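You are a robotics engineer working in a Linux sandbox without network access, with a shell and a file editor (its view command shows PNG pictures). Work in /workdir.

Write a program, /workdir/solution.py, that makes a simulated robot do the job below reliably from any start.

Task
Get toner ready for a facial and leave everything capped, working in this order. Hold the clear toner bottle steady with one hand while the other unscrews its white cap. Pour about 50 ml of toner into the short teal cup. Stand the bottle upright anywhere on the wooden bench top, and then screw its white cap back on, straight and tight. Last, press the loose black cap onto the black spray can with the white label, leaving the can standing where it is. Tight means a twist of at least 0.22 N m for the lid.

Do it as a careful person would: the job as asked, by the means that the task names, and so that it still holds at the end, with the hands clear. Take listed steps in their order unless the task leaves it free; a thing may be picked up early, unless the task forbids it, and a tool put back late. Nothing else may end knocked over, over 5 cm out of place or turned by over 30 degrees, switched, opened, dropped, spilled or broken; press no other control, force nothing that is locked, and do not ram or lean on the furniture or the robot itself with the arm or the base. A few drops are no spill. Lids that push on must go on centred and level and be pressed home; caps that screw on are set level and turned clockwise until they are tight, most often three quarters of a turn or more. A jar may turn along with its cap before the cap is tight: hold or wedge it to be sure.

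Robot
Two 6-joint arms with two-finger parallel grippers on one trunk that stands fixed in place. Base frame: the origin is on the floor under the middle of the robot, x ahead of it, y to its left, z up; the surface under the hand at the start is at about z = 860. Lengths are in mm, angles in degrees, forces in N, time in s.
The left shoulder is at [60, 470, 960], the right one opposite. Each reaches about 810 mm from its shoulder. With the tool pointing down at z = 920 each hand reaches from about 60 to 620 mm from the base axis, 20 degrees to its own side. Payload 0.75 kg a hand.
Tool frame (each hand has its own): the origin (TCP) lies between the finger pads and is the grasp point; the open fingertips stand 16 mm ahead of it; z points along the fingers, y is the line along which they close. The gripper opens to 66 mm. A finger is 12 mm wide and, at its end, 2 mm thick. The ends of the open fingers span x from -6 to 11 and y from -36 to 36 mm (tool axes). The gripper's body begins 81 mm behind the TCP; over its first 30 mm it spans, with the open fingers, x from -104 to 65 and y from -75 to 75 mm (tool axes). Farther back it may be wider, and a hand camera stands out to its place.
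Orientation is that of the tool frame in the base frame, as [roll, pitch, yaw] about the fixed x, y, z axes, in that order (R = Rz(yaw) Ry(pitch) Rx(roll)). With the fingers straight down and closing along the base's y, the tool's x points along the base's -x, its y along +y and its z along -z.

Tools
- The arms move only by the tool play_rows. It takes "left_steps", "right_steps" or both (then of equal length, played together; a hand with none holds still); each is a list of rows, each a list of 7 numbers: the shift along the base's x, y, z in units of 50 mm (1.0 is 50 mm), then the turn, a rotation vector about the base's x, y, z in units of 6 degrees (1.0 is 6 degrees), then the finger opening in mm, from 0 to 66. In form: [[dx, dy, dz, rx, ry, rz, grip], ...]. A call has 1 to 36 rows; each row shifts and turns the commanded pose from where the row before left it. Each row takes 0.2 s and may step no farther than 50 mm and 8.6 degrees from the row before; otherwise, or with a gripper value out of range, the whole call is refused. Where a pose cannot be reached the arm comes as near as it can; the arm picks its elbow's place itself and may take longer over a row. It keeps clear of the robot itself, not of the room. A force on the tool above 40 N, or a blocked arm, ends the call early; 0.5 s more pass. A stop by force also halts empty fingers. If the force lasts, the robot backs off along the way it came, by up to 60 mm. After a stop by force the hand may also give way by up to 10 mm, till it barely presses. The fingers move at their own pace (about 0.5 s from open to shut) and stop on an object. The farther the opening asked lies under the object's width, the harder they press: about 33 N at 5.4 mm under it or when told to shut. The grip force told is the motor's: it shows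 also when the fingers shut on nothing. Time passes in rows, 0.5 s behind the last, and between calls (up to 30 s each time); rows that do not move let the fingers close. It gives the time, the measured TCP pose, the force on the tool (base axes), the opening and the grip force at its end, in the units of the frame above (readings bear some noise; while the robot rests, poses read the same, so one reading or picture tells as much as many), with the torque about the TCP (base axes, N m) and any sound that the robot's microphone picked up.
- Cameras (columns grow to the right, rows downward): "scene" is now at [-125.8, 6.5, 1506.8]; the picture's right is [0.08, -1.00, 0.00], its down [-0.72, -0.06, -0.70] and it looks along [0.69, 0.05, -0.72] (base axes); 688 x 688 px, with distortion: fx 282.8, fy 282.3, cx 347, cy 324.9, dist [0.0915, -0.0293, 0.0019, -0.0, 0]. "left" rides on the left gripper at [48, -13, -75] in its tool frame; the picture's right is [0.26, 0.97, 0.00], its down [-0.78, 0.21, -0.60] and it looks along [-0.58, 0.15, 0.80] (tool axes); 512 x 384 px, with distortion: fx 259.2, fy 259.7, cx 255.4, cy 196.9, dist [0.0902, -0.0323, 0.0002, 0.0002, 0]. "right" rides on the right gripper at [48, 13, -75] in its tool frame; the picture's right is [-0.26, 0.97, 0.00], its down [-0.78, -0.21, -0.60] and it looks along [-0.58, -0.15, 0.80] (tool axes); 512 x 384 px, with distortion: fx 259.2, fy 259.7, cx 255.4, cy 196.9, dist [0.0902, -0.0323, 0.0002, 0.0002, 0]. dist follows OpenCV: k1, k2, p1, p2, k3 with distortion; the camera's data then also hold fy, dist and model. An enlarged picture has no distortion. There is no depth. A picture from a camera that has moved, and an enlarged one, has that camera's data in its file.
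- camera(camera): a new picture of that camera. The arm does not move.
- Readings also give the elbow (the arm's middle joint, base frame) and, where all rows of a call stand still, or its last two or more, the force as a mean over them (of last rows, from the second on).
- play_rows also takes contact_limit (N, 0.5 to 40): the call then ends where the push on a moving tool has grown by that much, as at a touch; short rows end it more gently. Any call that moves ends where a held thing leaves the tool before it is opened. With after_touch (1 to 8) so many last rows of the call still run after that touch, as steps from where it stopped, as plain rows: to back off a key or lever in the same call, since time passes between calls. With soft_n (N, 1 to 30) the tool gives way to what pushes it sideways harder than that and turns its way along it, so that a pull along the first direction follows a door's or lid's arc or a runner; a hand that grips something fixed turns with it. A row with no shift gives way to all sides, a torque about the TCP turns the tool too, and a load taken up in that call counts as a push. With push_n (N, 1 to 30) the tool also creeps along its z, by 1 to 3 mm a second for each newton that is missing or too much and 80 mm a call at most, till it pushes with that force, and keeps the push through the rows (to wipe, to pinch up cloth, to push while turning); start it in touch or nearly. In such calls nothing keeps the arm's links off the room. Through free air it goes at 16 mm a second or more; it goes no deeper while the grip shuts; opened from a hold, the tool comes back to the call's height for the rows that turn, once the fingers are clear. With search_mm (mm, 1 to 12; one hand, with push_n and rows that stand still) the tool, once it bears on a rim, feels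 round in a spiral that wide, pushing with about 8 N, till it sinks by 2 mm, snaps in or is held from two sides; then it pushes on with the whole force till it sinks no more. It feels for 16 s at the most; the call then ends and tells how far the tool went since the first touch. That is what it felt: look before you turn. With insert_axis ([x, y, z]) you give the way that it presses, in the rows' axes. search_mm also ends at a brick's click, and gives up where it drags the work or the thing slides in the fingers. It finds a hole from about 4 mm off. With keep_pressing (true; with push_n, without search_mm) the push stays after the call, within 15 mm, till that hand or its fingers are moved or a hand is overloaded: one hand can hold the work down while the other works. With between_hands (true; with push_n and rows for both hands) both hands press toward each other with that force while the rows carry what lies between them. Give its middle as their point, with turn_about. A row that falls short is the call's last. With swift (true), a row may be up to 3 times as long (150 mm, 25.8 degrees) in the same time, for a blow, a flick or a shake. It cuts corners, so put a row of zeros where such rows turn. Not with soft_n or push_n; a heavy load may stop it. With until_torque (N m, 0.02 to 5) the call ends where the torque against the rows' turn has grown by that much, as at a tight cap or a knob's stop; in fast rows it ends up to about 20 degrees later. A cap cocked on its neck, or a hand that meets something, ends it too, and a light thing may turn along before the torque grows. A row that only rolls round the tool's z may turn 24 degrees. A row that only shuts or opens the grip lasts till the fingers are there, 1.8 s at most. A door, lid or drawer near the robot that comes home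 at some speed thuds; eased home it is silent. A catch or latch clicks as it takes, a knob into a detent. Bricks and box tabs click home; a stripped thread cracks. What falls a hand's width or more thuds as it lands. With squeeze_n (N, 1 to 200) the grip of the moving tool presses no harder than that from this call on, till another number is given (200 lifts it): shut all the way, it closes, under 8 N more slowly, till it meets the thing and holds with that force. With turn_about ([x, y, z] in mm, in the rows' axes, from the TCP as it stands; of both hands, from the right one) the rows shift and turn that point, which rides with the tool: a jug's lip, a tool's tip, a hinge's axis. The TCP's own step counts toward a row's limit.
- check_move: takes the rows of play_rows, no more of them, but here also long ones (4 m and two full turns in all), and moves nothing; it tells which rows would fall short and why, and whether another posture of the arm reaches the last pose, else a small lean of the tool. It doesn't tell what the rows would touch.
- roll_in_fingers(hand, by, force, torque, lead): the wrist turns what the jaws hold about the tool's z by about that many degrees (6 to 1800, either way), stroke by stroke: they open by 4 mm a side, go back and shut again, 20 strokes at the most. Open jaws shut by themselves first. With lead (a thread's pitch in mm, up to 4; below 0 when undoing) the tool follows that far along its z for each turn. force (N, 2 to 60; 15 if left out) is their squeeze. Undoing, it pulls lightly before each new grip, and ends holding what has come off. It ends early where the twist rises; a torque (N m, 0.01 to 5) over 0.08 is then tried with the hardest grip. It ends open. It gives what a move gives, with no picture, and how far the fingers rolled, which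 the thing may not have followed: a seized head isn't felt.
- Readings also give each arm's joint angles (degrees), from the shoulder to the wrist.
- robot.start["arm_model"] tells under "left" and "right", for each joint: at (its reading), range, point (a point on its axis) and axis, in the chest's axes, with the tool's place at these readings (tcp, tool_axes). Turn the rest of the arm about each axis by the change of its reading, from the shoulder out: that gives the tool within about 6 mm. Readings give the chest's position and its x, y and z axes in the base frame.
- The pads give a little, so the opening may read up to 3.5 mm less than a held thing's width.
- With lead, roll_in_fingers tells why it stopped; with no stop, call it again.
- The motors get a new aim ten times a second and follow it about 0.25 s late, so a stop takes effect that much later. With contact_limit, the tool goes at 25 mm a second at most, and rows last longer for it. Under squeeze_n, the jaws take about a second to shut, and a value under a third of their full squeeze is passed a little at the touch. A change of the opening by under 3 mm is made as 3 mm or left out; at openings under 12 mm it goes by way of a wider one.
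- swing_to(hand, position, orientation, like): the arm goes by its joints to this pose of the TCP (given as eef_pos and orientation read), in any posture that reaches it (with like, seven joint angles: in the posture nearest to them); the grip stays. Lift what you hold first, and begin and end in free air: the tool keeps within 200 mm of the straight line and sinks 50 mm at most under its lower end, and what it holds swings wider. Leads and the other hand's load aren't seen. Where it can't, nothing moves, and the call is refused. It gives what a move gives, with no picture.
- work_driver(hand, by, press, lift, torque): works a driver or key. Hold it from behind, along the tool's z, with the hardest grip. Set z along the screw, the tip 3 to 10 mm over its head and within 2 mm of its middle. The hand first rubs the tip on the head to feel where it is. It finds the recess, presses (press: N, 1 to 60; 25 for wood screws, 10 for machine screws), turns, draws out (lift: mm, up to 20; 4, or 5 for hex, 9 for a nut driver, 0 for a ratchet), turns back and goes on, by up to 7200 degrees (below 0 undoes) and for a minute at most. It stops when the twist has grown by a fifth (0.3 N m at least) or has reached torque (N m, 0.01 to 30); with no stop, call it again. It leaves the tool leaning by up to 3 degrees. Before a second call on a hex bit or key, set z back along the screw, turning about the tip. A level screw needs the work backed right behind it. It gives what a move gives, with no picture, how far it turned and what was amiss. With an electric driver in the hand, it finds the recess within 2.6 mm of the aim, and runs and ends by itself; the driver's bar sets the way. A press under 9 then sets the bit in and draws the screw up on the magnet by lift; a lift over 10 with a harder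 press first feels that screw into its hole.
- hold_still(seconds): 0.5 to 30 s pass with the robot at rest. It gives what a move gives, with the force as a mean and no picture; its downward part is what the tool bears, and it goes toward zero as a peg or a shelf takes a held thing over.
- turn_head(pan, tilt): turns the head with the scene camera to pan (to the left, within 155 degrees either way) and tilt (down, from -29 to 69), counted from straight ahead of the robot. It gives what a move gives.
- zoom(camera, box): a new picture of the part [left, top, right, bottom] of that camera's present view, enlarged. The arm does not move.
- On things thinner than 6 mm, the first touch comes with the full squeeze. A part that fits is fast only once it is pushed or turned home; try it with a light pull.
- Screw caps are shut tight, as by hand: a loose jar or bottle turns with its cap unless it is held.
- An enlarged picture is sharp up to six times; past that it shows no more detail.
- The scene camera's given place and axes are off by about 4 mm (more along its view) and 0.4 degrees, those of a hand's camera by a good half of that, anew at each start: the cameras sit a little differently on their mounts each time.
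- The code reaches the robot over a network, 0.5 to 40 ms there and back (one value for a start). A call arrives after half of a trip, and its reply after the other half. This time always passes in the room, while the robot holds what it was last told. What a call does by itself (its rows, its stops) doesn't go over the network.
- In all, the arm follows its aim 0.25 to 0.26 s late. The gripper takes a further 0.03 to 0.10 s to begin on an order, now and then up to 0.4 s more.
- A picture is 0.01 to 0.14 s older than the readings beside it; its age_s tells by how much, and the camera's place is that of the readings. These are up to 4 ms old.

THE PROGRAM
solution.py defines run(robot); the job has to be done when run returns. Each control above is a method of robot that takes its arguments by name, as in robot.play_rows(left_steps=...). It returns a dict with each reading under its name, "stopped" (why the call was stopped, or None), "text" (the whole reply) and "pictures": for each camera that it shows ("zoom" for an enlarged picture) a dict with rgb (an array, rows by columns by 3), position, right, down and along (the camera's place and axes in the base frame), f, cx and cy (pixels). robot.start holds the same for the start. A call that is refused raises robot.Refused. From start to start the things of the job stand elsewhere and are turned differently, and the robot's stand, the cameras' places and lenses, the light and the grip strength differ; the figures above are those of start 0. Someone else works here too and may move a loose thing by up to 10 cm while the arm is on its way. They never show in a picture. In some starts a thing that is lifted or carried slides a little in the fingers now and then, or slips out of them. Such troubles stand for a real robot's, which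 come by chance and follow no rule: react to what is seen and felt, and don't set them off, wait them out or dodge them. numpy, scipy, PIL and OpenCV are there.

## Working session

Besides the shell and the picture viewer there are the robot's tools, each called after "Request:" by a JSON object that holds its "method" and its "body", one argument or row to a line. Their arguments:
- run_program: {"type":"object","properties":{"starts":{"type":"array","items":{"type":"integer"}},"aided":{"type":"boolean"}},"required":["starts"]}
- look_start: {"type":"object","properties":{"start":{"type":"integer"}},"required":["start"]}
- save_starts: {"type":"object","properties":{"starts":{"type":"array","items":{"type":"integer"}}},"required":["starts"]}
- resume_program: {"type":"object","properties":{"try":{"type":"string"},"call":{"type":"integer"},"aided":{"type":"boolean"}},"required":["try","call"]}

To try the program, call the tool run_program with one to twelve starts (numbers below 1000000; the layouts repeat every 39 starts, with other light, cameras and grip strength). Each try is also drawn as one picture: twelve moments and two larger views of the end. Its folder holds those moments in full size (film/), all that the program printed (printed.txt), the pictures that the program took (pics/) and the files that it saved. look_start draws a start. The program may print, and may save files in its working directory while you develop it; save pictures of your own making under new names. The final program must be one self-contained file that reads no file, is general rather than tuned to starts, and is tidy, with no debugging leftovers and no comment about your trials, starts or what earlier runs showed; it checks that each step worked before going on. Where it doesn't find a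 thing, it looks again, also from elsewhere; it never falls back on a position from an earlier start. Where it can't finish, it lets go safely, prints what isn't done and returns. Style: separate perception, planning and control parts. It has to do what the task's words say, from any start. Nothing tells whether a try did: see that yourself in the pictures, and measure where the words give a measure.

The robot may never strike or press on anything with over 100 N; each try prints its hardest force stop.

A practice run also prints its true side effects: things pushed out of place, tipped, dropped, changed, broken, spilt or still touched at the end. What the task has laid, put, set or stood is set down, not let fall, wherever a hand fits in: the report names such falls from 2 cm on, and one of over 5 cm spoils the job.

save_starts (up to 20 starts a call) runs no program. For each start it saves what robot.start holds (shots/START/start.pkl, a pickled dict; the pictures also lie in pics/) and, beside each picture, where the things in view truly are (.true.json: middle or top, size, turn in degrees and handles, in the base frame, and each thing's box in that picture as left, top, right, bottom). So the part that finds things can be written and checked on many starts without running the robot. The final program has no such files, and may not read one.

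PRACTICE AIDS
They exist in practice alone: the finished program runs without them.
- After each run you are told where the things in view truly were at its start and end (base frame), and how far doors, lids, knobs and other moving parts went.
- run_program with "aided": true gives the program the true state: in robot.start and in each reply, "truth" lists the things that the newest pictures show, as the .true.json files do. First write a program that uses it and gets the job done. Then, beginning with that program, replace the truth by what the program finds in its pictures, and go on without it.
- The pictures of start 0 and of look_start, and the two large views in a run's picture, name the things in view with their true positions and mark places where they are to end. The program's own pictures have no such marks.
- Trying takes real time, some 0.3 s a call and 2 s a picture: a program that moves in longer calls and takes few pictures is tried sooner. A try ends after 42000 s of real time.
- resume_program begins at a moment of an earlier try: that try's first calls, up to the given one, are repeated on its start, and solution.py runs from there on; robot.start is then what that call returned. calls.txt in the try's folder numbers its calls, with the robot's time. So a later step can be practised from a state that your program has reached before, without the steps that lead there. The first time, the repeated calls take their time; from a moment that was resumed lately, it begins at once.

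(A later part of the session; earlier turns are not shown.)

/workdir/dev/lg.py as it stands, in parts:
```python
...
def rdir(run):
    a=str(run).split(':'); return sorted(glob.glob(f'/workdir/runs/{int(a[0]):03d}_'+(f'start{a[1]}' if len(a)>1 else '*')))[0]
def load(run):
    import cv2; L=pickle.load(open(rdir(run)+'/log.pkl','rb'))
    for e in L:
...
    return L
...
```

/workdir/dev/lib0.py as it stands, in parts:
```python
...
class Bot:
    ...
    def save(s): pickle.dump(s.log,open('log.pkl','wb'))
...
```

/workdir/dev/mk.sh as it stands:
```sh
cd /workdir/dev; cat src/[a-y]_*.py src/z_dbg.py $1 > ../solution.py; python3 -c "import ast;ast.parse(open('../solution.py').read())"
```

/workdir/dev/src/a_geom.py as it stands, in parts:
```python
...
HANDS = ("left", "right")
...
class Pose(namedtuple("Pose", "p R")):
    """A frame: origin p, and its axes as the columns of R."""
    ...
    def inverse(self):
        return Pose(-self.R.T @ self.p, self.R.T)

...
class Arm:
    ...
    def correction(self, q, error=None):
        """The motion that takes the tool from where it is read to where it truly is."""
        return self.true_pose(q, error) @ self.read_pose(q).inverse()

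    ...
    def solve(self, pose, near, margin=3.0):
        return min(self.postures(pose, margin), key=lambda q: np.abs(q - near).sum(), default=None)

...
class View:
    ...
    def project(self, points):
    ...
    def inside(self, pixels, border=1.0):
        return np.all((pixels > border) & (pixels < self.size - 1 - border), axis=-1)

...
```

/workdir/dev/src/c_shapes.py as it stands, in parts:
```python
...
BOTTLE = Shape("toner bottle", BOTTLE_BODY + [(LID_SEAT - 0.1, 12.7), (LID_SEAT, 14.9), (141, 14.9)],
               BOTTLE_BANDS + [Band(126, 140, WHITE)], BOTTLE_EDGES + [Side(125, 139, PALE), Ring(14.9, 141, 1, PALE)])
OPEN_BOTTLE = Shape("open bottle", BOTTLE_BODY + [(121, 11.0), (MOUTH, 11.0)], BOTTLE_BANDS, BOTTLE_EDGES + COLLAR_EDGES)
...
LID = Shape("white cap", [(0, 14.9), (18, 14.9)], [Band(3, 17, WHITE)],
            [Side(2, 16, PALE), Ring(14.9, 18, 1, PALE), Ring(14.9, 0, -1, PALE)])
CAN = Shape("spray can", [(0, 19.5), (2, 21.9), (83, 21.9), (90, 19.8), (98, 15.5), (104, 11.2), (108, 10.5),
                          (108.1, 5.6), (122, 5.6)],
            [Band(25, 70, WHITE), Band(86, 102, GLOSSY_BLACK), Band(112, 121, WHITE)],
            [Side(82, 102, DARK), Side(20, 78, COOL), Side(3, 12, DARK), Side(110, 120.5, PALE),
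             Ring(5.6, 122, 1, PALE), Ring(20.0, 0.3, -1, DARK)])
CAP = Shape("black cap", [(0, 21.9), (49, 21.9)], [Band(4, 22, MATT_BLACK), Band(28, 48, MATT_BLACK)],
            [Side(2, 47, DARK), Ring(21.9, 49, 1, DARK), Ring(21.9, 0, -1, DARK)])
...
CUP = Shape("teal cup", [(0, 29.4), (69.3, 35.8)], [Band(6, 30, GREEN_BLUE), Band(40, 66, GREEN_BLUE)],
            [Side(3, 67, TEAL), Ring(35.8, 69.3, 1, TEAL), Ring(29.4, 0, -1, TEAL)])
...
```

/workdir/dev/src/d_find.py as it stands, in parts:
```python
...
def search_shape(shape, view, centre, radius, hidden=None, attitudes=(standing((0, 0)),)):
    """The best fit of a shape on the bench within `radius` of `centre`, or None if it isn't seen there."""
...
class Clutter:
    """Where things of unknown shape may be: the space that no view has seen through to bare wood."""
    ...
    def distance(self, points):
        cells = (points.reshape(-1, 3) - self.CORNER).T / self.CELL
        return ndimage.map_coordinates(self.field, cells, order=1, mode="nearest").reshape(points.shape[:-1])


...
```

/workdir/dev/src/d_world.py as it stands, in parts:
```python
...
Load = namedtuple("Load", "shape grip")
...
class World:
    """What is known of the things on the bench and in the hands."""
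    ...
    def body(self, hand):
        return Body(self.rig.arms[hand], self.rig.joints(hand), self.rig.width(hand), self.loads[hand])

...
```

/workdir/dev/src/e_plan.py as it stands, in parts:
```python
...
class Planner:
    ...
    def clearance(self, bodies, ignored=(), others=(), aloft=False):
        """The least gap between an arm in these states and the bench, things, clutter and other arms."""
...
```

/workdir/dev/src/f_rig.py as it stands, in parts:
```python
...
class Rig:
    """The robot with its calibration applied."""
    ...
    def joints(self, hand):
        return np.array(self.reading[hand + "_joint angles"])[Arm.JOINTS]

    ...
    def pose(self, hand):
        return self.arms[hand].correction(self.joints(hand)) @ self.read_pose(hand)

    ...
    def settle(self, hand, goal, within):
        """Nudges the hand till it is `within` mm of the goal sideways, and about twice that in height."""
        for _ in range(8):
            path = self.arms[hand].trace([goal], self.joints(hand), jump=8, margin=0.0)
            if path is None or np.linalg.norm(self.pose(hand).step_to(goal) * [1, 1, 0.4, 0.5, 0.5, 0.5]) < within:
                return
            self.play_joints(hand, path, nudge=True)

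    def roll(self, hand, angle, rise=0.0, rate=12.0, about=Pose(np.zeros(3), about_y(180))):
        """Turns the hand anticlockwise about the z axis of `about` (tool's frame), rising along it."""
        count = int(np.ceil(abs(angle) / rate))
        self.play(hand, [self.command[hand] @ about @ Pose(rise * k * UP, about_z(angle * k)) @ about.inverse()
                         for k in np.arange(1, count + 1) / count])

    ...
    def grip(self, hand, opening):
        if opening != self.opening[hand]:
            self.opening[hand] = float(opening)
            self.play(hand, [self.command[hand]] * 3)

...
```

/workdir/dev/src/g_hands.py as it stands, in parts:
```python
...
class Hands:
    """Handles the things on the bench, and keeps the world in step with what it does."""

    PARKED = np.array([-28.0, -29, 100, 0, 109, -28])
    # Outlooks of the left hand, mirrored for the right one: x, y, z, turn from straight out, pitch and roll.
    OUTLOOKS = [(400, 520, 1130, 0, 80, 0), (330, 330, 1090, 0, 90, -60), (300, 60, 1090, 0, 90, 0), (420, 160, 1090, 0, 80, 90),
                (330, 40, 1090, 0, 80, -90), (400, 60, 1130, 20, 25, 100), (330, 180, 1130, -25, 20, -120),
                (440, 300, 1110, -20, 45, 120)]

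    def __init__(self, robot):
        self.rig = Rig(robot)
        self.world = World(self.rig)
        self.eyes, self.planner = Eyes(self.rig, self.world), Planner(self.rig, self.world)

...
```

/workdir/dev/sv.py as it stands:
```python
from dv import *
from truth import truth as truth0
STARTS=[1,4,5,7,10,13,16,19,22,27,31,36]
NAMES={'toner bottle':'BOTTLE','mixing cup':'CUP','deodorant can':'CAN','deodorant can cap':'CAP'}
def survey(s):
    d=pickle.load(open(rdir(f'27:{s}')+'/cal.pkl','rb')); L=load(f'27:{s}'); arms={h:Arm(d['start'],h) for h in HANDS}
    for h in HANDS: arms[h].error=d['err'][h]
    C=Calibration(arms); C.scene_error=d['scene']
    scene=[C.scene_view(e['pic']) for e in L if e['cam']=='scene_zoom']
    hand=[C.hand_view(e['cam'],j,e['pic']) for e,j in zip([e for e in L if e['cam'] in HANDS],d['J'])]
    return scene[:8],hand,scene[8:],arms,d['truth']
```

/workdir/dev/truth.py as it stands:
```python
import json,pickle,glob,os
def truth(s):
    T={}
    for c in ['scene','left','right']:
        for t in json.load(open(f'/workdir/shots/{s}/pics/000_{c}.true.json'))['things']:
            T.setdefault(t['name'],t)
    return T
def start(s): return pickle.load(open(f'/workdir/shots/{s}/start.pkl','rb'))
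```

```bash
            self.tip(plan, Pour.TILTS[0], tilt, 3)
            tilt = self.run_toner(plan, tilt) - 4
        self.poured = self.measure(plan)
        self.stand_back("right")

    # ---- closing the bottle

    def lid_over(self, neck, height, azimuth):
        return holding(self.world.loads["right"], neck.p, height, azimuth)

    def lid_height(self):
        return self.world.held_pose("right").p[2] - BENCH_Z

    def seat_lid(self):
        """Lowers the held cap over the neck, by eye, and anew wherever it lands on the rim."""
        rig, world = self.rig, self.world
        neck = self.sight(COLLAR, COLLAR_SEAT) or world.held_pose("left")
        azimuth = self.approach(lambda: self.planner.lid_azimuth(neck.p)).tool.azimuth
        self.check_hold("right", ("scene", "right"))
        for _ in range(8):
            rig.move("right", self.lid_over(neck, MOUTH + 6, azimuth), mm=5, within=0.8)
            neck = self.sight(COLLAR, COLLAR_SEAT) or neck
            self.eyes.check_grip("right", spread=(2, 2, 0.5, 1, 1))
            rig.move("right", self.lid_over(neck, MOUTH + 3, azimuth), mm=3, within=0.5)
            rig.move("right", self.lid_over(neck, MOUTH - 6, azimuth), mm=2)
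            if self.lid_height() < MOUTH - 3:
                rig.move("right", self.lid_over(neck, LID_SEAT + 1, azimuth), mm=2)
                if self.lid_height() < LID_SEAT + 7:
                    return
            grip = world.loads["right"].grip
            world.loads["right"] = Load(LID, grip.shifted((self.lid_height() - MOUTH) * UP))
            self.eyes.check_grip("right", spread=(2, 2, 0.3, 1, 1))
        raise Trouble("the white cap does not go onto the neck")

    def tighten(self, tool):
        """Turns the cap clockwise, stroke by stroke, until it resists enough."""
        rig, free = self.rig, None
        for _ in range(6):
            self.close("right", LID)
            turned, step, firm = 0.0, 10.0, 0.0
            while turned < self.STROKE:
                rig.roll("right", -step, rise=-step * self.LEAD, rate=5)
                turned += step
                free = min(rig.twist("right"), 0.1) if free is None else free
                twist = rig.twist("right") - free
                firm = firm + step if twist > 0.85 * self.TIGHT else 0.0
                if twist > self.TIGHT or firm > 30:
                    return
                step = 12.0 if twist < 0.05 else 4.0
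            self.wind_back(tool)
        raise Trouble("the white cap does not get tight")

    def recap(self):
        rig, world = self.rig, self.world
        self.steady_bottle()
        if self.bottle is OPEN_BOTTLE:
            self.lift(self.take(LID, lambda: self.planner.take("right", LID, (90,))))
            self.seat_lid()
            grip = world.loads["right"].grip
            self.bottle, world.loads = BOTTLE, {"left": Load(BOTTLE, world.loads["left"].grip), "right": None}
            rig.roll("right", -self.STROKE, rise=-self.STROKE * self.LEAD, rate=8, about=grip)
            neck = (rig.pose("right") @ grip).p
            tool = plan_of(self.planner.turning(neck, world.body("left"), -self.STROKE / 2)).tool
            self.wind_back(tool)
        else:
            tool = self.reach_for_lid(-self.STROKE / 2)
        self.tighten(tool)
        rig.relax("right")
        self.let_go()
        self.refresh(BOTTLE)

    # ---- the can

    def press_cap(self, hand, tool):
        """Presses the held cap down till it snaps home; tells whether it did."""
        rig = self.rig
        rig.sounds = ""
        try:
            rig.move(hand, tool.shifted(-1.5 * UP), mm=4)
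            for _ in range(18):
                if "snap" in rig.sounds or rig.force(hand)[2] > 36:
                    break
                rig.lean(hand, tool, 2.5)
            rig.relax(hand)
        except Stopped:
            pass
        return "snap" in rig.sounds

    def cap_can(self):
        rig, world = self.rig, self.world
        self.refresh(CAN)
        hand = self.take(CAP, self.planner.take_cap)
        self.lift(hand)
        for _ in range(3):
            azimuth = self.approach(lambda: self.planner.cap_over_can(hand), CAN).tool.azimuth
            self.check_hold(hand, ("scene", hand))
            rig.move(hand, holding(world.loads[hand], world.places[CAN].p, CAP_HOVER, azimuth), mm=6, within=1.0)
            if self.press_cap(hand, holding(world.loads[hand], world.places[CAN].p, CAP_REST, azimuth)):
                world.loads[hand] = None
                world.places[CAPPED_CAN] = world.places.pop(CAN)
                return self.let_go()
            self.lift(hand, CAP_HOVER - CAP_REST)
        raise Trouble("the black cap does not snap onto the can")

    # ---- all of it

    def attempt(self, step, tries=4):
        """Does a step, and after a mishap clears the hands and begins it again; tells whether it got done."""
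        for count in range(tries):
            try:
                if count:
                    self.let_go()
                step()
                return True
            except (Trouble, self.rig.robot.Refused) as trouble:
                print(f"{step.__name__}: {trouble}")
        return False

    def do(self):
        steps = [(self.survey, "finding the things"), (self.uncap, "unscrewing the white cap"), (self.pour, "pouring the toner"),
                 (self.recap, "screwing the white cap back on"), (self.cap_can, "pressing the black cap onto the can")]
        for index, (step, _) in enumerate(steps):
            if not self.attempt(step):
                self.attempt(self.let_go, tries=2)
                print("Not done: " + "; ".join(name for _, name in steps[index:]) + ".")
                return
        print(f"Done: about {self.poured:.0f} ml of toner are in the cup, and bottle and can are capped.")


def run(robot):
    Job(robot).do()
E
python3 - <<'E'
import re
p='src/a_geom.py'; s=open(p).read()
s=s.replace("def trace(self, poses, start, jump=30.0):","def trace(self, poses, start, jump=30.0, margin=3.0):").replace("q = self.solve(pose, path[-1], margin=1.0)","q = self.solve(pose, path[-1], margin)")
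open(p,'w').write(s)
p='src/c_shapes.py'; s=open(p).read()
s=s.replace('''CUP = Shape("teal cup"''','''CAP_SEAT = 90.0
CAPPED_CAN = Shape("capped can", [(0, 19.5), (2, 21.9), (CAP_SEAT + 49, 21.9)],
                   [Band(25, 70, WHITE), Band(CAP_SEAT + 4, CAP_SEAT + 48, MATT_BLACK)],
                   [Side(82, CAP_SEAT + 47, DARK), Side(20, 78, COOL), Side(3, 12, DARK),
                    Ring(21.9, CAP_SEAT + 49, 1, DARK), Ring(20.0, 0.3, -1, DARK)])
CUP = Shape("teal cup"''')
open(p,'w').write(s)
p='src/d_world.py'; s=open(p).read()
s=s.replace('''    def doubtful(self):
        """The things on the bench that are in plain view of the scene camera, but not where they were."""
        if not self.world.places:
            return []
        middles = np.array([place.apply([0, 0, shape.height / 2]) for shape, place in self.world.places.items()])''','''    def doubtful(self, skipped=None):
        """The things on the bench that are in plain view of the scene camera, but not where they were."""
        places = {shape: place for shape, place in self.world.places.items() if shape is not skipped}
        if not places:
            return []
        middles = np.array([place.apply([0, 0, shape.height / 2]) for shape, place in places.items()])''').replace('''        for shape, place in self.world.places.items():
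            hidden = self.world.hider((shape,))
            if visible''','''        for shape, place in places.items():
            hidden = self.world.hider((shape,))
            if visible''')
s=s.replace('def check_grip(self, hand, cameras=("scene",)):','def check_grip(self, hand, cameras=("scene",), spread=SLIDE):').replace("finders, self.SLIDE,","finders, spread,")
open(p,'w').write(s)
p='src/e_plan.py'; s=open(p).read()
s=s.replace('''# The joints at which a straight approach begins, and the tool pose at which it ends.
Approach = namedtuple("Approach", "joints tool")''','''# A hand, the joints at which its straight approach begins, and the tool pose at which that ends.
Approach = namedtuple("Approach", "hand joints tool")''')
s=s.replace('''def best_of(options, judge):''','''def plan_of(verdict):
    return verdict and verdict[2]


def best_of(options, judge):''')
s=s.replace('''class Pour(namedtuple("Pour", "cup azimuth side heights joints")):
    """The bottle tips about the level line along `azimuth`, to one `side`, with its lip over the cup."""

    TILTS = (35, 50, 65, 80, 95, 110)
''','''class Pour(namedtuple("Pour", "cup azimuth side heights path")):
    """The bottle tips about the level line along `azimuth`, to one `side`, with its lip over the cup."""

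    TILTS = (35, 50, 65, 80, 95, 110)
    hand = "left"

    @property
    def joints(self):
        return self.path[0]
''').replace("plan._replace(joints=verdict[2])","plan._replace(path=verdict[2])").replace("pour.joints[2::3]","pour.path[2::3]")
s=s.replace("def route(self, hand, goal):","def route(self, hand, goal, lowest=40):").replace("range(40, 441, 40)","range(lowest, 441, 40)")
s=s.replace("(*verdict[:2], Approach(verdict[2][0], tool))\n\n    def setting","(*verdict[:2], Approach(hand, verdict[2][0], tool))\n\n    def setting")
s=s.replace("Approach(down[2][0], tool)","Approach(hand, down[2][0], tool)")
s=s.replace("np.arange(self.world.clutter.front + 60, 600, 20)","np.arange(self.world.clutter.front + 85, 600, 20)")
a=s.index("    def turning(self"); b=s.index("    def hindrance")
s=s[:a]+'''    def turning(self, xy, holder, wound=75):
        """How the right hand comes down on the bottle's neck, wound up for a stroke, while `holder` has the bottle."""
        tool = Pose(on_bench(xy, LID_SEAT + GRASPS[LID].height), tool_axes(self.radial("right", xy) - wound, 90))
        verdict = self.assess("right", [backed(tool, GRASPS[LID].run_in), tool], GRASPS[LID].opening,
                              ignored=(BOTTLE, OPEN_BOTTLE), others=[holder])
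        return verdict and (*verdict[:2], Approach("right", verdict[2][0], tool))

    def steadied(self, shape, xy, azimuth):
        """Judges a hold on a standing bottle that lets the right hand work on its cap, in the scene camera's view."""
        hold = self.taking("left", shape, standing(xy), azimuth, HOLD_PITCH, -1)
        if not hold or hold[0] < LEAST_CLEARANCE:
            return None
        holder = Body(self.arms["left"], self.arms["left"].solve(hold[2].tool, hold[2].joints), GRASPS[BOTTLE].width)
        turning = self.turning(xy, holder)
        seen = visible_share(COLLAR, standing(xy, COLLAR_SEAT), self.rig.lens("scene"), self.world.hider((shape,), [holder]))
        return turning and seen > 0.6 and (min(hold[0], turning[0] + 15), hold[1] + turning[1] + 60 * (1 - seen), hold[2])

    def steadying(self, shape):
        """How to hold the bottle where it stands; None if that is no place to work on it."""
        xy = self.world.places[shape].p
        if not 300 < self.reach("right", xy) < 575 or self.world.distance(xy + 40 * UP, (shape,)) < shape.radius + 20:
            return None
        return best_of([(0.1 * abs(aside), self.radial("left", xy) + aside) for aside in range(-45, 46, 15)],
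                       lambda azimuth: self.steadied(shape, xy, azimuth))

    def work_spot(self):
        """Where and how to stand the held bottle to work on it."""
        load, bend = self.world.loads["left"], self.bend("left")
        spots = self.spots(load.shape.radius + 28)
        spots = spots[[330 < self.reach("right", spot) < 560 for spot in spots]]
        crowding = np.maximum(0, 90 - self.world.distance(spots))

        def judge(spot, azimuth):
            setting = self.setting("left", load, spot, azimuth, bend)
            hold = setting and setting[0] > LEAST_CLEARANCE and self.steadied(load.shape, spot, azimuth)
            return hold and (min(setting[0], hold[0] - 4), setting[1] + hold[1] + self.hindrance(spot), setting[2])

        return best_of([(0.04 * abs(self.reach("right", spot) - 480) + 0.03 * max(0, self.reach("left", spot) - 600)
                         + 0.2 * crowd + 0.1 * abs(aside), spot, self.radial("left", spot) + aside)
                        for spot, crowd in zip(spots, crowding) for aside in range(-45, 46, 15)], judge)

'''+s[b:]
s=s.replace('''40 * (2 - seen), Approach(verdict[2][0], tool)''','''40 * (2 - seen), Approach("right", verdict[2][0], tool)''')
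s=s.replace("max(taking[1], capping[1]), (hand, taking[2]))","max(taking[1], capping[1]), taking[2])")
open(p,'w').write(s)
E
cat > src/z_dbg.py <<'E'


import pickle, os, time, traceback
np.set_printoptions(suppress=True,linewidth=200,precision=1)
LOG=[]; STACK=[]; OUT=open('dbg.txt','w'); J=[None]
def say(*a): print(' '*len(STACK),*a,file=OUT,flush=True)
TN={BOTTLE:'toner bottle',OPEN_BOTTLE:'toner bottle',LID:'lid',CUP:'mixing cup',CAN:'deodorant can',CAPPED_CAN:'deodorant can',CAP:'deodorant can cap'}
class Spy:
    def __init__(s,robot):
        s._r=robot; s.start=robot.start; s.Refused=robot.Refused; s.n=0; s.truth={}
    def __getattr__(s,name):
        f=getattr(s._r,name)
        def g(**kw):
            s.n+=1; r=f(**kw); rig=J[0].rig
            for t in r.get('truth') or []: s.truth[t['name']]=t
            if name in('camera','zoom'):
                pic=dict(list(r['pictures'].values())[0]); v=rig._view(kw['camera'],pic); W=J[0].world
                pic['rgb']=cv2.imencode('.jpg',pic['rgb'],[1,97,cv2.IMWRITE_JPEG_SAMPLING_FACTOR,cv2.IMWRITE_JPEG_SAMPLING_FACTOR_444])[1]
                LOG.append(dict(tag=f'{s.n}:'+'/'.join(STACK[-3:]),cam=kw['camera']+('_zoom' if name=='zoom' else ''),pic=pic,pose=tuple(v.pose),truth=r.get('truth'),t=rig.reading['t'],
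                    tool={h:tuple(rig.pose(h)) for h in HANDS},q={h:rig.joints(h) for h in HANDS},w={h:rig.width(h) for h in HANDS},places={k.name:tuple(p) for k,p in W.places.items()},
                    loads={h:l and (l.shape.name,tuple(l.grip)) for h,l in W.loads.items()}))
            extra=[l for l in r['text'].split('\n') if not l.startswith(('left_','right_','chest','head','t:')) and 'joints allow' not in l and ('heard' in l or name not in('camera','zoom'))]
            if extra or r['stopped']: say('!',s.n,name,r['stopped'],str(extra)[:200])
            return r
        return g
def brief(x):
    if isinstance(x,Shape): return x.name
    if isinstance(x,Approach): return f'{x.hand} q{x.joints.round()} {x.tool.p-860*UP} az{x.tool.azimuth:.0f}'
    if isinstance(x,Pour): return f'pour az{x.azimuth:.0f} side{x.side} h{x.heights} q{x.joints.round()}'
    if isinstance(x,Pose): return str(x.p-860*UP)
    if isinstance(x,(float,np.floating)): return '%.2f'%x
    if isinstance(x,np.ndarray): return str(x)
    if isinstance(x,(list,tuple)) and len(x)<5: return '('+','.join(brief(y) for y in x)+')'
    if isinstance(x,(str,int,bool,type(None),np.bool_)): return str(x)
    return '.'
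def tpose(shape):
    t=J[0].rig.robot.truth.get(TN.get(shape)); 
    return t and (np.array(t.get('centre') or t.get('top'))-860*UP)
def trace(cls,name,enter=True,post=None,quiet=False):
    f=getattr(cls,name)
    def g(self,*a,**k):
        rig=J[0].rig; head=f"{name}({','.join(brief(x) for x in a)})"
        if enter: say(f"[{rig.robot.n} L{len(LOG)} t{rig.reading['t']:.0f}]",head)
        STACK.append(name); t=time.process_time()
        try: r=f(self,*a,**k)
        except Exception as e:
            STACK.pop(); say('EXC',name,repr(e)[:150]); raise
        STACK.pop(); t=time.process_time()-t; p=post(self,r,*a,**k) if post else ''
        if (not enter or post) and not (quiet and not r): say('' if enter else f'L{len(LOG)}',head if not enter else name,'->',brief(r),p,'cpu%.0f'%t if t>2 else '')
        return r
    g.__name__=name; setattr(cls,name,g)
def state(h):
    rig=J[0].rig; return f"{h} {rig.pose(h).p-860*UP} F{rig.force(h)} w{rig.width(h)} ff{rig.reading[h+'_finger_force']}"
def heldvs(h):
    W=J[0].world; l=W.loads[h]
    if not l: return ''
    P=W.held_pose(h); c={LID:9,CAP:24.5}.get(l.shape,69); t=tpose(l.shape)
    return f'grip{l.grip.p} tilt{angle_between(P.axis,UP):.1f} mid{P.apply([0,0,c])-860*UP} true{t}'
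for n in 'survey uncap pour recap cap_can steady_bottle unscrew seat_lid tighten take set_down let_go find find_by_hand release lift run_toner'.split(): trace(Job,n)
trace(Job,'close',False,lambda s,r,h,sh:state(h))
trace(Job,'lid_comes_off',False,lambda s,r:state('right')+' '+state('left'))
trace(Job,'lid_height',False,lambda s,r:state('right'))
trace(Job,'press_cap',False,lambda s,r,h,t:state(h))
trace(Job,'measure',False,lambda s,r,p:f"t{s.rig.reading['t']} tilt{angle_between(s.world.held_pose('left').axis,UP):.1f}")
trace(Rig,'twist',False,lambda s,r,h:f'q6 {s.joints(h)[5]}')
trace(Eyes,'look',False,lambda s,r,sh,*a,**k:f'true{tpose(sh)}')
trace(Eyes,'search',False)
trace(Eyes,'doubtful',False,quiet=True)
trace(Eyes,'check_grip',False,lambda s,r,h,*a,**k:heldvs(h))
for n in 'take steadying work_spot put_aside lid_azimuth pour watch take_cap cap_over_can'.split(): trace(Planner,n,False)
def run(robot):
    job=J[0]=Job(Spy(robot))
    try: job.do()
    except Exception: traceback.print_exc(file=OUT); print('CRASH',traceback.format_exc()[-300:])
    finally:
        rig=job.rig; C=rig.calibration; say('end',rig.robot.n,rig.reading['t'],[round(C.misfit(t,C.scene_error,rig.arms[t.hand].error).std(),1).item() for t in C.ties])
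        for k in('toner bottle','lid','mixing cup','deodorant can','deodorant can cap'): say({a:b for a,b in rig.robot.truth.get(k,{}).items() if a not in('size','box')})
        pickle.dump(LOG,open('log.pkl','wb')); pickle.dump(dict(start=robot.start,err={h:rig.arms[h].error for h in HANDS},scene=C.scene_error,solid=job.world.clutter and np.packbits(job.world.clutter.solid),front=job.world.clutter and job.world.clutter.front),open('cal.pkl','wb'))
E
sed -i "s/def load(run): return pickle.load(open(rdir(run)+'\/log.pkl','rb'))/def load(run):\n    import cv2; L=pickle.load(open(rdir(run)+'\/log.pkl','rb'))\n    for e in L:\n        if e['pic']['rgb'].ndim<3: e['pic']['rgb']=cv2.imdecode(e['pic']['rgb'],1)\n    return L/" lg.py
echo > e0.py; sh mk.sh e0.py; python3 -m pyflakes ../solution.py 2>&1 | head; df -h /workdir | tail -1
```

```text
python3.13: No module named pyflakes
/dev/vda        252G  3.1G   79G   4% /
```

```bash
cd /workdir/dev; python3 - <<'E'
p='src/h_job.py'; s=open(p).read()
s=s.replace('''        rig = self.rig
        rig.grip("right", 40)
        rig.roll("right", np.diff([rig.joints("right")[5], rig.arms["right"].solve(tool, rig.joints("right"))[5]])[0] * -1, rate=22)
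''','''        rig, joints = self.rig, self.rig.joints("right")
        rig.grip("right", 40)
        rig.roll("right", joints[5] - rig.arms["right"].solve(tool, joints, margin=0.0)[5], rate=22)
''')
open(p,'w').write(s)
E
sh mk.sh e0.py
```

```text
(no output)
```

Request:
{"method": "run_program", "body": {
  "starts": [0],
  "aided": true
}}

```text
start 0: the program ran to its end; ended at 109 s after 82 calls; force stops 0; side effects: none; picture: runs/028_start0/film.png
truly, at the start (base frame, mm): toner bottle middle [351.0, 89.0, 929.0], turned -66.0 degrees; mixing cup middle [410.0, 291.0, 895.0], turned -123.0 degrees; care bench top top [660.0, 70.0, 860.0], turned -90.0 degrees; deodorant can middle [512.0, -11.0, 921.0], turned 147.0 degrees; lid middle [351.0, 89.0, 992.0], turned -66.0 degrees; deodorant can cap middle [380.0, -200.0, 884.0], turned -90.0 degrees; measuring jug middle [596.0, 123.0, 920.0], turned -80.0 degrees; rinsing beaker middle [610.0, -20.0, 910.0], turned -90.0 degrees; battery middle [650.0, 169.0, 885.0], turned -90.0 degrees; battery middle [650.0, 201.0, 885.0], turned -90.0 degrees; wax spatula middle [600.0, -165.0, 861.0], turned -94.0 degrees; battery middle [650.0, 233.0, 885.0], turned -90.0 degrees; battery middle [650.0, 265.0, 885.0], turned -90.0 degrees
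truly, at the end (base frame, mm): toner bottle middle [351.0, 89.0, 929.0], turned -66.0 degrees; mixing cup middle [410.0, 291.0, 895.0], turned -123.0 degrees; deodorant can middle [512.0, -11.0, 921.0], turned 147.0 degrees
truly, parts that move: battery tester bay spring contact slides from 0 (shut) to 3 (open) mm: -0 at the start, -0 to -0 on the way, -0 at the end; battery tester switch turns from -7 (shut) to 7 (open) degrees: -7 at the start, -7 to -7 on the way, -7 at the end; left bench top drawer slides from 0 (shut) to 343 (open) mm: 0 at the start, 0 to 0 on the way, 0 at the end; right bench top drawer slides from 0 (shut) to 343 (open) mm: 0 at the start, 0 to 0 on the way, 0 at the end; wax warmer dial turns from 0 (shut) to 180 (open) degrees: 0 at the start, 0 to 0 on the way, 0 at the end
uncap: there is no clear way for the left hand
uncap: there is no clear way for the left hand
uncap: there is no clear way for the left hand
uncap: there is no clear way for the left hand
Not done: unscrewing the white cap; pouring the toner; screwing the white cap back on; pressing the black cap onto the can.
```

```bash
cd /workdir/runs/028_start0; head -40 dbg.txt | cut -c1-200; cd /workdir/dev; cat >> dv.py <<'E'
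exec(open('/workdir/dev/src/f_rig.py').read())
BY={s.name:s for s in (BOTTLE,OPEN_BOTTLE,LID,CUP,CAN,CAP,CAPPED_CAN)}
class Replay(Rig):
    """rig frozen at log entry e"""
    def __init__(s,d,e):
        st=d['start']; Rig.__init__(s,type('R',(),{'start':st})); s.e=e; s.calibration.scene_error=d['scene']
        for h in HANDS: s.arms[h].error=d['err'][h]
    def joints(s,h): return s.e['q'][h] if hasattr(s,'e') else Rig.joints(s,h)
    def read_pose(s,h): return s.arms[h].correction(s.joints(h)).inverse()@Pose(*s.e['tool'][h]) if hasattr(s,'e') else Rig.read_pose(s,h)
    def width(s,h): return s.e['w'][h]
def replay(run,i,L=None):
    L=L or load(run); d=pickle.load(open(rdir(run)+'/cal.pkl','rb')); e=L[i]; rig=Replay(d,e); W=World(rig)
    W.places={BY[k]:Pose(*p) for k,p in e['places'].items()}; W.loads={h:l and Load(BY[l[0]],Pose(*l[1])) for h,l in e['loads'].items()}
    C=W.clutter=Clutter([]); C.solid=np.unpackbits(d['solid'])[:np.prod(C.CELLS)].reshape(C.CELLS)>0; C.front=d['front']; C.settle({})
    return rig,W,Planner(rig,W),e
def clutter_pic(W):
    H=(W.clutter.solid*np.arange(1,21)).max(2)[::-1,::-1]; return cv2.resize(cv2.applyColorMap((H*12).astype(np.uint8),cv2.COLORMAP_TURBO)[...,::-1],None,fx=5,fy=5,interpolation=0)
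E
cat > t27.py <<'E'
from dv import *
rig,W,pl,e=replay(28,-1); Image.fromarray(clutter_pic(W)).save('v.png'); print(W.clutter.front, e['q'])
b=W.body('left'); print(pl.clearance([b],(),[W.body('right')],True))
E
python3 t27.py
```

```text
 [0 L0 t0] survey()
  L24 search(toner bottle,.,.,130) -> [357.8  89.3   0. ]  cpu2
  L25 look(toner bottle,[357.8  89.3   0. ],(scene,left,right)) -> [357.8  89.3   0. ] true[351.  89.  69.] 
  L25 search(teal cup,.,.,130) -> [416.5 291.8  -0. ]  
  L26 look(teal cup,[416.5 291.8  -0. ],(scene,left,right)) -> [416.6 291.8  -0. ] true[410. 291.  35.] 
  L26 search(spray can,.,.,130) -> [519.1  -9.9   0. ]  cpu2
  L27 look(spray can,[519.1  -9.9   0. ],(scene,left,right)) -> [519.   -9.8   0. ] true[512. -11.  61.] 
  L27 search(black cap,.,.,130) -> [ 389.  -199.5   -0. ]  
  L28 look(black cap,[ 389.  -199.5   -0. ],(scene,left,right)) -> [ 389.1 -199.5   -0. ] true[ 380. -200.   24.] 
 [64 L28 t92] uncap()
  [64 L28 t92] steady_bottle()
   L30 look(toner bottle,[357.8  89.3   0. ],(scene,left,right)) -> [357.8  89.3   0. ] true[351.  89.  69.] 
   L30 steadying(toner bottle) -> None  
   [66 L30 t92] take(toner bottle,.)
    L32 look(toner bottle,[357.8  89.3   0. ],(scene,left,right)) -> [357.8  89.3   0. ] true[351.  89.  69.] 
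    L32 take(left,toner bottle,(10,20,30,40)) -> left q[ 54.  -3. 147.  -3. -33.  -4.] [357.8  89.3  66. ] az-52  
   EXC take Trouble('there is no clear way for the left hand')
  EXC steady_bottle Trouble('there is no clear way for the left hand')
 EXC uncap Trouble('there is no clear way for the left hand')
 [68 L32 t92] let_go()
 [70 L32 t104] uncap()
  [70 L32 t104] steady_bottle()
   L34 look(toner bottle,[357.8  89.3   0. ],(scene,left,right)) -> [357.8  89.3   0. ] true[351.  89.  69.] 
   L34 steadying(toner bottle) -> None  
   [72 L34 t104] take(toner bottle,.)
    L36 look(toner bottle,[357.8  89.3   0. ],(scene,left,right)) -> [357.8  89.3   0. ] true[351.  89.  69.] 
    L36 take(left,toner bottle,(10,20,30,40)) -> left q[ 54.  -3. 147.  -3. -33.  -4.] [357.8  89.3  66. ] az-52  
   EXC take Trouble('there is no clear way for the left hand')
  EXC steady_bottle Trouble('there is no clear way for the left hand')
 EXC uncap Trouble('there is no clear way for the left hand')
 [74 L36 t104] let_go()
 [74 L36 t104] uncap()
  [74 L36 t104] steady_bottle()
   L38 look(toner bottle,[357.8  89.3   0. ],(scene,left,right)) -> [357.8  89.3   0. ] true[351.  89.  69.] 
   L38 steadying(toner bottle) -> None  
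   [76 L38 t104] take(toner bottle,.)
    L40 look(toner bottle,[357.8  89.3   0. ],(scene,left,right)) -> [357.8  89.3   0. ] true[351.  89.  69.] 
    L40 take(left,toner bottle,(10,20,30,40)) -> left q[ 54.  -3. 147.  -3. -33.  -4.] [357.8  89.3  66. ] az-52  
   EXC take Trouble('there is no clear way for the left hand')
  EXC steady_bottle Trouble('there is no clear way for the left hand')
232.0 {'left': array([-28. , -29. , 100.3,   0. , 109. , -28.2]), 'right': array([-28. , -28.9, 100. ,   0. , 108.9, -28.1])}
46.8862786694704
```

View /workdir/dev/v.png

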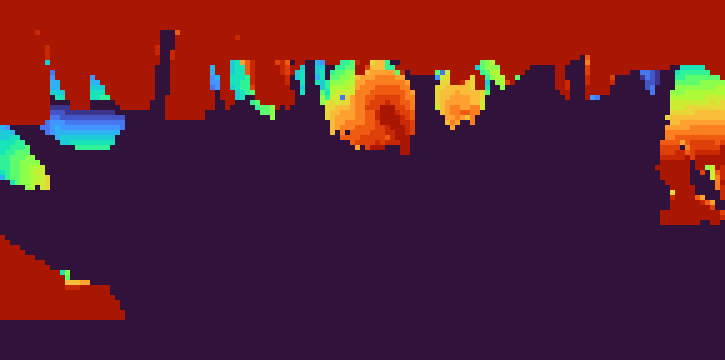

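```bash
cd /workdir/runs/028_start0; tail -6 dbg.txt | head -1; cd /workdir/dev; python3 - <<'E'
from sv import *
d=pickle.load(open(rdir(28)+'/cal.pkl','rb')); np.set_printoptions(precision=2); print(d['scene'],d['err'])
for s in STARTS[:12]:
    m,hand,post,arms,T=survey(s); o=[]
    for n,k in NAMES.items():
        c=np.array(T[n]['centre']); fs=[search_shape(globals()[k],v,c,20) for v in post if v.inside(v.project(c),40)]; fs=[f for f in fs if f]
        if fs: o.append((fs[0].pose.p-c)[:2].round(1))
    print(s,*o)
E
```

```text
 end 82 104.0 [0.2, 0.3, 0.2, 0.2, 0.4, 0.4, 0.2, 0.4, 0.7, 0.3, 0.3, 0.4, 0.5, 0.3, 0.3, 0.2]
[ 0.76 -7.26  4.63  0.07  0.21  0.15] {'left': array([-1.53, -0.45, -0.5 ,  4.08, -0.51,  2.13,  0.45,  1.94, -0.04, -0.35,  0.67,  0.11,  0.64,  0.75,  3.02, -0.13, -0.03, -0.04]), 'right': array([ 1.27, -0.13, -0.24, -3.23, -2.98,  4.69, -0.55, -0.92,  0.69, -0.23,  0.45,  0.09,  2.05,  0.67,  4.66, -0.21, -0.19, -0.13])}
1 [0.1 4.1] [-1.4  7.3] [0.9 5.6] [1.9 5.1]
4 [ 2.9 -0.6] [ 4.5 -0. ] [ 1.3 -0. ] [ 0.9 -0.2]
5 [ 4.5 -5.1] [ 6.7 -3.9] [ 3.5 -5.2] [ 2.8 -5.1]
7 [ 5.2 -0.9] [6.5 1.5] [ 4.6 -0.4] [ 5.1 -0.3]
10 [ 2.8 -2.1] [ 5.2 -1.9] [ 2.2 -2.1] [ 2.3 -1.5]
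13 [-0.3 -1.9] [-0.2 -2.2] [-0.7 -2.3] [-0.3 -1.9]
16 [ 0.9 -3.5] [ 3.2 -3.7] [ 0.7 -4.3] [ 0.6 -3.5]
19 [0.4 1.3] [3.5 0.6] [0.3 0.1] [-0.7  0.4]
22 [-3.3  0.5] [-3.9  0.7] [-3.   1.5] [-0.6  1.3]
27 [-1.3 -3.4] [ 0.5 -3.1] [-2.8 -4. ] [-3.4 -3.3]
31 [-1.2 -3.3] [ 1.3 -2.6] [-3.6 -3.3] [-3.3 -3.7]
36 [2.5 0.2] [2.1 2.3] [3.1 1.6] [4.5 1.6]
```

```bash
cd /workdir/dev; python3 - <<'E'
p='src/d_find.py'; s=open(p).read()
s=s.replace('''        return ndimage.map_coordinates(self.field, cells, order=1, mode="nearest").reshape(points.shape[:-1])''','''        within = ndimage.map_coordinates(self.field, cells, order=1, mode="nearest").reshape(points.shape[:-1])
        return within + np.maximum(self.CORNER[0] - points[..., 0], 0)''')
open(p,'w').write(s)
p='src/g_hands.py'; s=open(p).read()
s=s.replace("OUTLOOKS = [(400, 520, 1130, 0, 80, 0),","OUTLOOKS = [(200, 590, 1150, -28, 90, 0), (400, 480, 1130, 0, 80, 0),")
open(p,'w').write(s)
E
sh mk.sh e0.py
```

```text
(no output)
```

Request:
{"method": "run_program", "body": {
  "starts": [0],
  "aided": true
}}

```text
start 0: the program ran to its end; ended at 420 s after 384 calls; force stops 0; side effects: none; picture: runs/029_start0/film.png
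truly, at the start (base frame, mm): toner bottle middle [351.0, 89.0, 929.0], turned -66.0 degrees; mixing cup middle [410.0, 291.0, 895.0], turned -123.0 degrees; care bench top top [660.0, 70.0, 860.0], turned -90.0 degrees; deodorant can middle [512.0, -11.0, 921.0], turned 147.0 degrees; lid middle [351.0, 89.0, 992.0], turned -66.0 degrees; deodorant can cap middle [380.0, -200.0, 884.0], turned -90.0 degrees; measuring jug middle [596.0, 123.0, 920.0], turned -80.0 degrees; rinsing beaker middle [610.0, -20.0, 910.0], turned -90.0 degrees; battery middle [650.0, 169.0, 885.0], turned -90.0 degrees; battery middle [650.0, 201.0, 885.0], turned -90.0 degrees; wax spatula middle [600.0, -165.0, 861.0], turned -94.0 degrees; battery middle [650.0, 233.0, 885.0], turned -90.0 degrees; battery middle [650.0, 265.0, 885.0], turned -90.0 degrees
truly, at the end (base frame, mm): toner bottle middle [308.0, -58.0, 929.0], turned -63.0 degrees; mixing cup middle [410.0, 290.0, 895.0], turned -123.0 degrees; deodorant can middle [511.0, -12.0, 921.0], turned 147.0 degrees
truly, parts that move: battery tester bay spring contact slides from 0 (shut) to 3 (open) mm: -0 at the start, -0 to -0 on the way, -0 at the end; battery tester switch turns from -7 (shut) to 7 (open) degrees: -7 at the start, -7 to -7 on the way, -7 at the end; right bench top drawer slides from 0 (shut) to 343 (open) mm: 0 at the start, 0 to 0 on the way, 0 at the end; wax warmer dial turns from 0 (shut) to 180 (open) degrees: 0 at the start, 0 to 0 on the way, 0 at the end; right bench second drawer slides from 0 (shut) to 343 (open) mm: 0 at the start, 0 to 0 on the way, 0 at the end; battery charger switch turns from -7 (shut) to 7 (open) degrees: -7 at the start, -7 to -7 on the way, -7 at the end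; ultraviolet steriliser start button slides from 0 (shut) to 3 (open) mm: -0 at the start, -0 to -0 on the way, -0 at the end; electric toothbrush button slides from 0 (shut) to 3 (open) mm: -0 at the start, -0 to -0 on the way, -0 at the end
Done: about 48 ml of toner are in the cup, and bottle and can are capped.
```

```bash
cd /workdir/runs/029_start0; grep -v "look(" dbg.txt | cut -c1-170 | sed 's/^ *//' | awk '/^L[0-9]+ twist/{printf "%s/%s ", $4,$6; next} /^L[0-9]+ measure/{printf "%s@%s ", $(NF-2),$NF; next} {print}' | cut -c1-900 | tail -n +6
```

```text
[70 L30 t99] uncap()
[70 L30 t99] steady_bottle()
L32 steadying(toner bottle) -> None  
[72 L32 t99] take(toner bottle,.)
L34 take(left,toner bottle,(10,20,30,40)) -> left q[ 54.  -3. 147.  -3. -33.  -4.] [358.2  88.8  66. ] az-52  
L36 close(left,toner bottle) -> None left [358.7  87.8  65.6] F[-3.7  7.6  6.5] w47.5 ff33.6 
[81 L36 t118] lift(left)
L37 check_grip(left,(scene)) -> True grip[61.9 -0.5 22. ] tilt0.6 mid[357.1  87.5  95.4] true[349.  88.  96.] 
[83 L37 t120] set_down(left,.)
L38 work_spot() -> left q[ 72.  22. 109.  46. -28. -41.] [317.5 -40.2  65.7] az-48  cpu4
L40 check_grip(left,(scene)) -> True grip[62.4 -0.5 23.4] tilt0.3 mid[318.4 -39.9  97.6] true[310. -39.  98.] 
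[88 L40 t131] release(left)
L44 steadying(toner bottle) -> left q[ 65.  17. 133.  -4. -48.  -3.] [315.4 -39.2  66. ] az-63  
[94 L44 t134] take(toner bottle,.)
L46 steadying(toner bottle) -> left q[ 65.  17. 133.  -4. -48.  -3.] [315.3 -39.3  66. ] az-63  
L48 close(left,toner bottle) -> None left [315.6 -41.   64.9] F[-2.7  8.3  5.7] w46.5 ff32.8 
[102 L48 t143] unscrew()
L51 close(right,white cap) -> None right [314.9 -41.5 144.4] F[ 8.5 14.3  2.1] w28.1 ff32.8 
L51 close(right,white cap) -> None right [314.6 -41.2 149.2] F[-3.1 -5.1 -1.5] w28.4 ff32.7 
L51 close(right,white cap) -> None right [315.4 -42.1 147.5] F[ -9.4 -13.5   0. ] w28.1 ff33.1 
L51 lid_comes_off() -> True right [315.4 -41.  165.6] F[-12.4 -18.9  -8.6] w28.1 ff33.2 left [316.4 -42.5  65. ] F[0.4 0.2 3.4] w46.5 ff32.7 
[129 L51 t181] lift(right,20)
L52 check_grip(right,(scene)) -> True grip[-0.7 -0.1 20. ] tilt0.5 mid[315.  -40.6 172.6] true[307. -40. 172.] 
[131 L52 t182] set_down(right,.)
L53 put_aside(right) -> right q[ 29.  -4. 124.   3.  63.  -5.] [ 316.5 -320.2   20. ] az30  
L55 check_grip(right,(scene)) -> True grip[ 0.6 -0.1 21.5] tilt0.1 mid[ 313.8 -318.1   36.6] true[ 304. -317.   37.] 
[137 L55 t192] release(right)
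[143 L57 t199] pour()
[143 L57 t199] lift(left)
L58 check_grip(left,(scene)) -> True grip[64.6 -0.3 10.9] tilt0.4 mid[314.8 -41.4  93.4] true[306. -41.  94.] 
L60 pour() -> pour az-27 side1 h[157, 132, 112, 97, 92, 92] q[ 18.   1. 151.  -9. -53. -36.]  
L62 watch(pour az-27 side1 h[157, 132, 112, 97, 92, 92] q[ 18.   1. 151.  -9. -53. -36.]) -> [ 61.7  45.1  40.5  10.7  45.4 139. ]  
0.00@tilt34.8 L66 check_grip(left,(scene,right)) -> True grip[67.4 -0.3 12.1] tilt35.1 mid[443.2 345.5 104.7] true[434. 343. 108.] 
[158 L66 t218] run_toner(pour az-27 side1 h[157, 132, 112, 97, 92, 92] q[ 18.   1. 151.  -9. -53. -36.],58)
0.00@tilt57.5 0.00@tilt58.7 0.00@tilt59.7 0.00@tilt60.9 0.00@tilt61.5 0.00@tilt62.7 0.00@tilt63.8 0.00@tilt64.7 0.00@tilt65.9 0.00@tilt66.7 0.00@tilt67.9 0.00@tilt68.9 0.00@tilt69.6 0.00@tilt70.8 0.00@tilt71.6 0.00@tilt72.6 0.00@tilt73.7 0.00@tilt74.7 0.00@tilt75.7 0.00@tilt76.5 0.00@tilt77.6 0.00@tilt78.7 0.00@tilt79.7 0.00@tilt80.6 0.00@tilt81.6 0.00@tilt82.7 0.00@tilt83.9 4.15@tilt84.6 0.00@tilt84.7 0.00@tilt84.8 10.71@tilt84.8 12.13@tilt84.8 14.27@tilt85.2 16.67@tilt85.9 17.15@tilt86.0 0.00@tilt86.7 16.67@tilt87.1 22.25@tilt88.3 27.17@tilt87.7 26.92@tilt86.8 28.91@tilt86.8 30.16@tilt87.2 33.42@tilt87.2 33.16@tilt87.7 33.16@tilt88.1 33.67@tilt89.3 37.98@tilt90.2 42.86@tilt90.4 46.75@tilt90.0 48.58@tilt35.5 48.32@tilt35.5 [260 L117 t273] recap()
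[260 L117 t273] steady_bottle()
[260 L117 t273] set_down(left,.)
L118 work_spot() -> left q[ 66.  26. 110.  -4. -34.  -3.] [317.4 -59.9  68.5] az-64  cpu4
L120 check_grip(left,(scene)) -> True grip[65.2 -0.5 10.8] tilt0.6 mid[317.3 -59.4 102.7] true[309. -59. 103.] 
[267 L120 t287] release(left)
L124 steadying(open bottle) -> left q[ 66.  19. 129.  -4. -46.  -3.] [317.2 -60.1  66. ] az-64  
[273 L124 t290] take(open bottle,.)
L126 steadying(open bottle) -> left q[ 66.  19. 129.  -4. -46.  -3.] [317.2 -60.1  66. ] az-64  
L128 close(left,open bottle) -> None left [316.  -60.4  65.8] F[ 0.5 -7.2  0.1] w46.5 ff33.0 
[284 L128 t300] take(white cap,.)
L130 take(right,white cap,(90)) -> right q[ 29.  -5. 123.   3.  65.  -5.] [ 316.5 -317.5   20.5] az31  
L132 close(right,white cap) -> None right [ 317.  -317.6   20.2] F[ 6.6  3.6 11.4] w28.1 ff33.1 
[292 L132 t307] lift(right)
L133 check_grip(right,(scene)) -> True grip[ 0.2 -0.  19.7] tilt0.7 mid[ 317.  -318.4   38.6] true[ 307. -317.   38.] 
[294 L133 t309] seat_lid()
L135 lid_azimuth([314.3 -60.2 979.3]) -> right q[  57.   26.   55.    3.  102. -144.] [313.9 -60.4 160.7] az-162  
L138 check_grip(right,(scene,right)) -> True grip[-0.  -0.3 20.5] tilt0.8 mid[314.5 -60.5 178.3] true[306. -59. 179.] 
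L140 check_grip(right) -> True grip[ 0.1 -0.5 20.5] tilt0.3 mid[314.6 -60.6 153.1] true[306. -60. 154.] 
L140 lid_height() -> 130.02 right [313.9 -60.6 150.5] F[3.6 4.1 5.5] w28.1 ff32.8 
L140 lid_height() -> 126.31 right [314.1 -60.4 146.8] F[ 8.3 10.9 16.3] w28.1 ff33.1 
[327 L140 t347] tighten([314.6 -60.2 143.5])
L140 close(right,white cap) -> None right [314.7 -60.1 143. ] F[ 9.9 13.3  1.3] w28.4 ff33.0 
0.06/-70.0 0.06/-70.0 0.05/-57.7 0.07/-46.0 0.06/-34.0 0.06/-22.2 0.05/-10.1 0.05/1.8 0.08/13.9 0.24/25.2 0.29/28.7 0.40/32.6 [340 L140 t361] let_go()
[340 L140 t361] release(right)
[344 L140 t369] release(left)
[350 L142 t377] cap_can()
[352 L144 t377] take(black cap,.)
L146 take_cap() -> right q[ 55.  -4. 126. -42.  42.  73.] [ 389.2 -200.2   34. ] az9  
L148 close(right,black cap) -> None right [ 390.3 -198.7   33. ] F[ 1.2 -0.8  0.2] w42.2 ff33.1 
[361 L148 t387] lift(right)
L148 check_grip(right,(scene)) -> False grip[20.5 -0.  25.8] tilt0.3 mid[ 389.7 -197.2   53. ] true[ 380. -197.   54.] 
L150 cap_over_can(right) -> right q[46. 39. 42. -5. 66.  9.] [520.  -10.3 124.5] az35  
L154 check_grip(right,(scene,right)) -> True grip[20.   1.3 25.8] tilt0.8 mid[519.1  -9.9 178.7] true[510. -11. 179.] 
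! 378 play_rows None ['heard: snap']
L154 press_cap(right,[520.2 -11.6 124.2]) -> True right [519.7 -12.  122.4] F[12.7 14.8  6.5] w41.9 ff33.0 
[379 L154 t409] let_go()
[379 L154 t409] release(right)
end 384 419.8 [0.4, 0.3, 0.3, 0.3, 0.2, 0.3, 0.4, 0.3, 0.3, 0.3, 0.2, 0.3, 0.3, 0.4, 0.3, 0.3, 0.2]
{'name': 'toner bottle', 'centre': [308.0, -58.0, 929.0], 'yaw': -63.0, 'tilt': 0, 'foot_top_z': [860.0, 998.0]}
{'name': 'lid', 'centre': [308.0, -58.0, 993.0], 'yaw': -167.0, 'tilt': 0, 'foot_top_z': [984.0, 1002.0]}
{'name': 'mixing cup', 'centre': [410.0, 290.0, 895.0], 'yaw': -123.0, 'tilt': 0, 'foot_top_z': [860.0, 930.0]}
{'name': 'deodorant can', 'centre': [511.0, -12.0, 921.0], 'yaw': 147.0, 'tilt': 0, 'foot_top_z': [860.0, 982.0]}
{'name': 'deodorant can cap', 'centre': [511.0, -12.0, 975.0], 'yaw': -65.0, 'tilt': 0, 'foot_top_z': [950.0, 999.0]}
```

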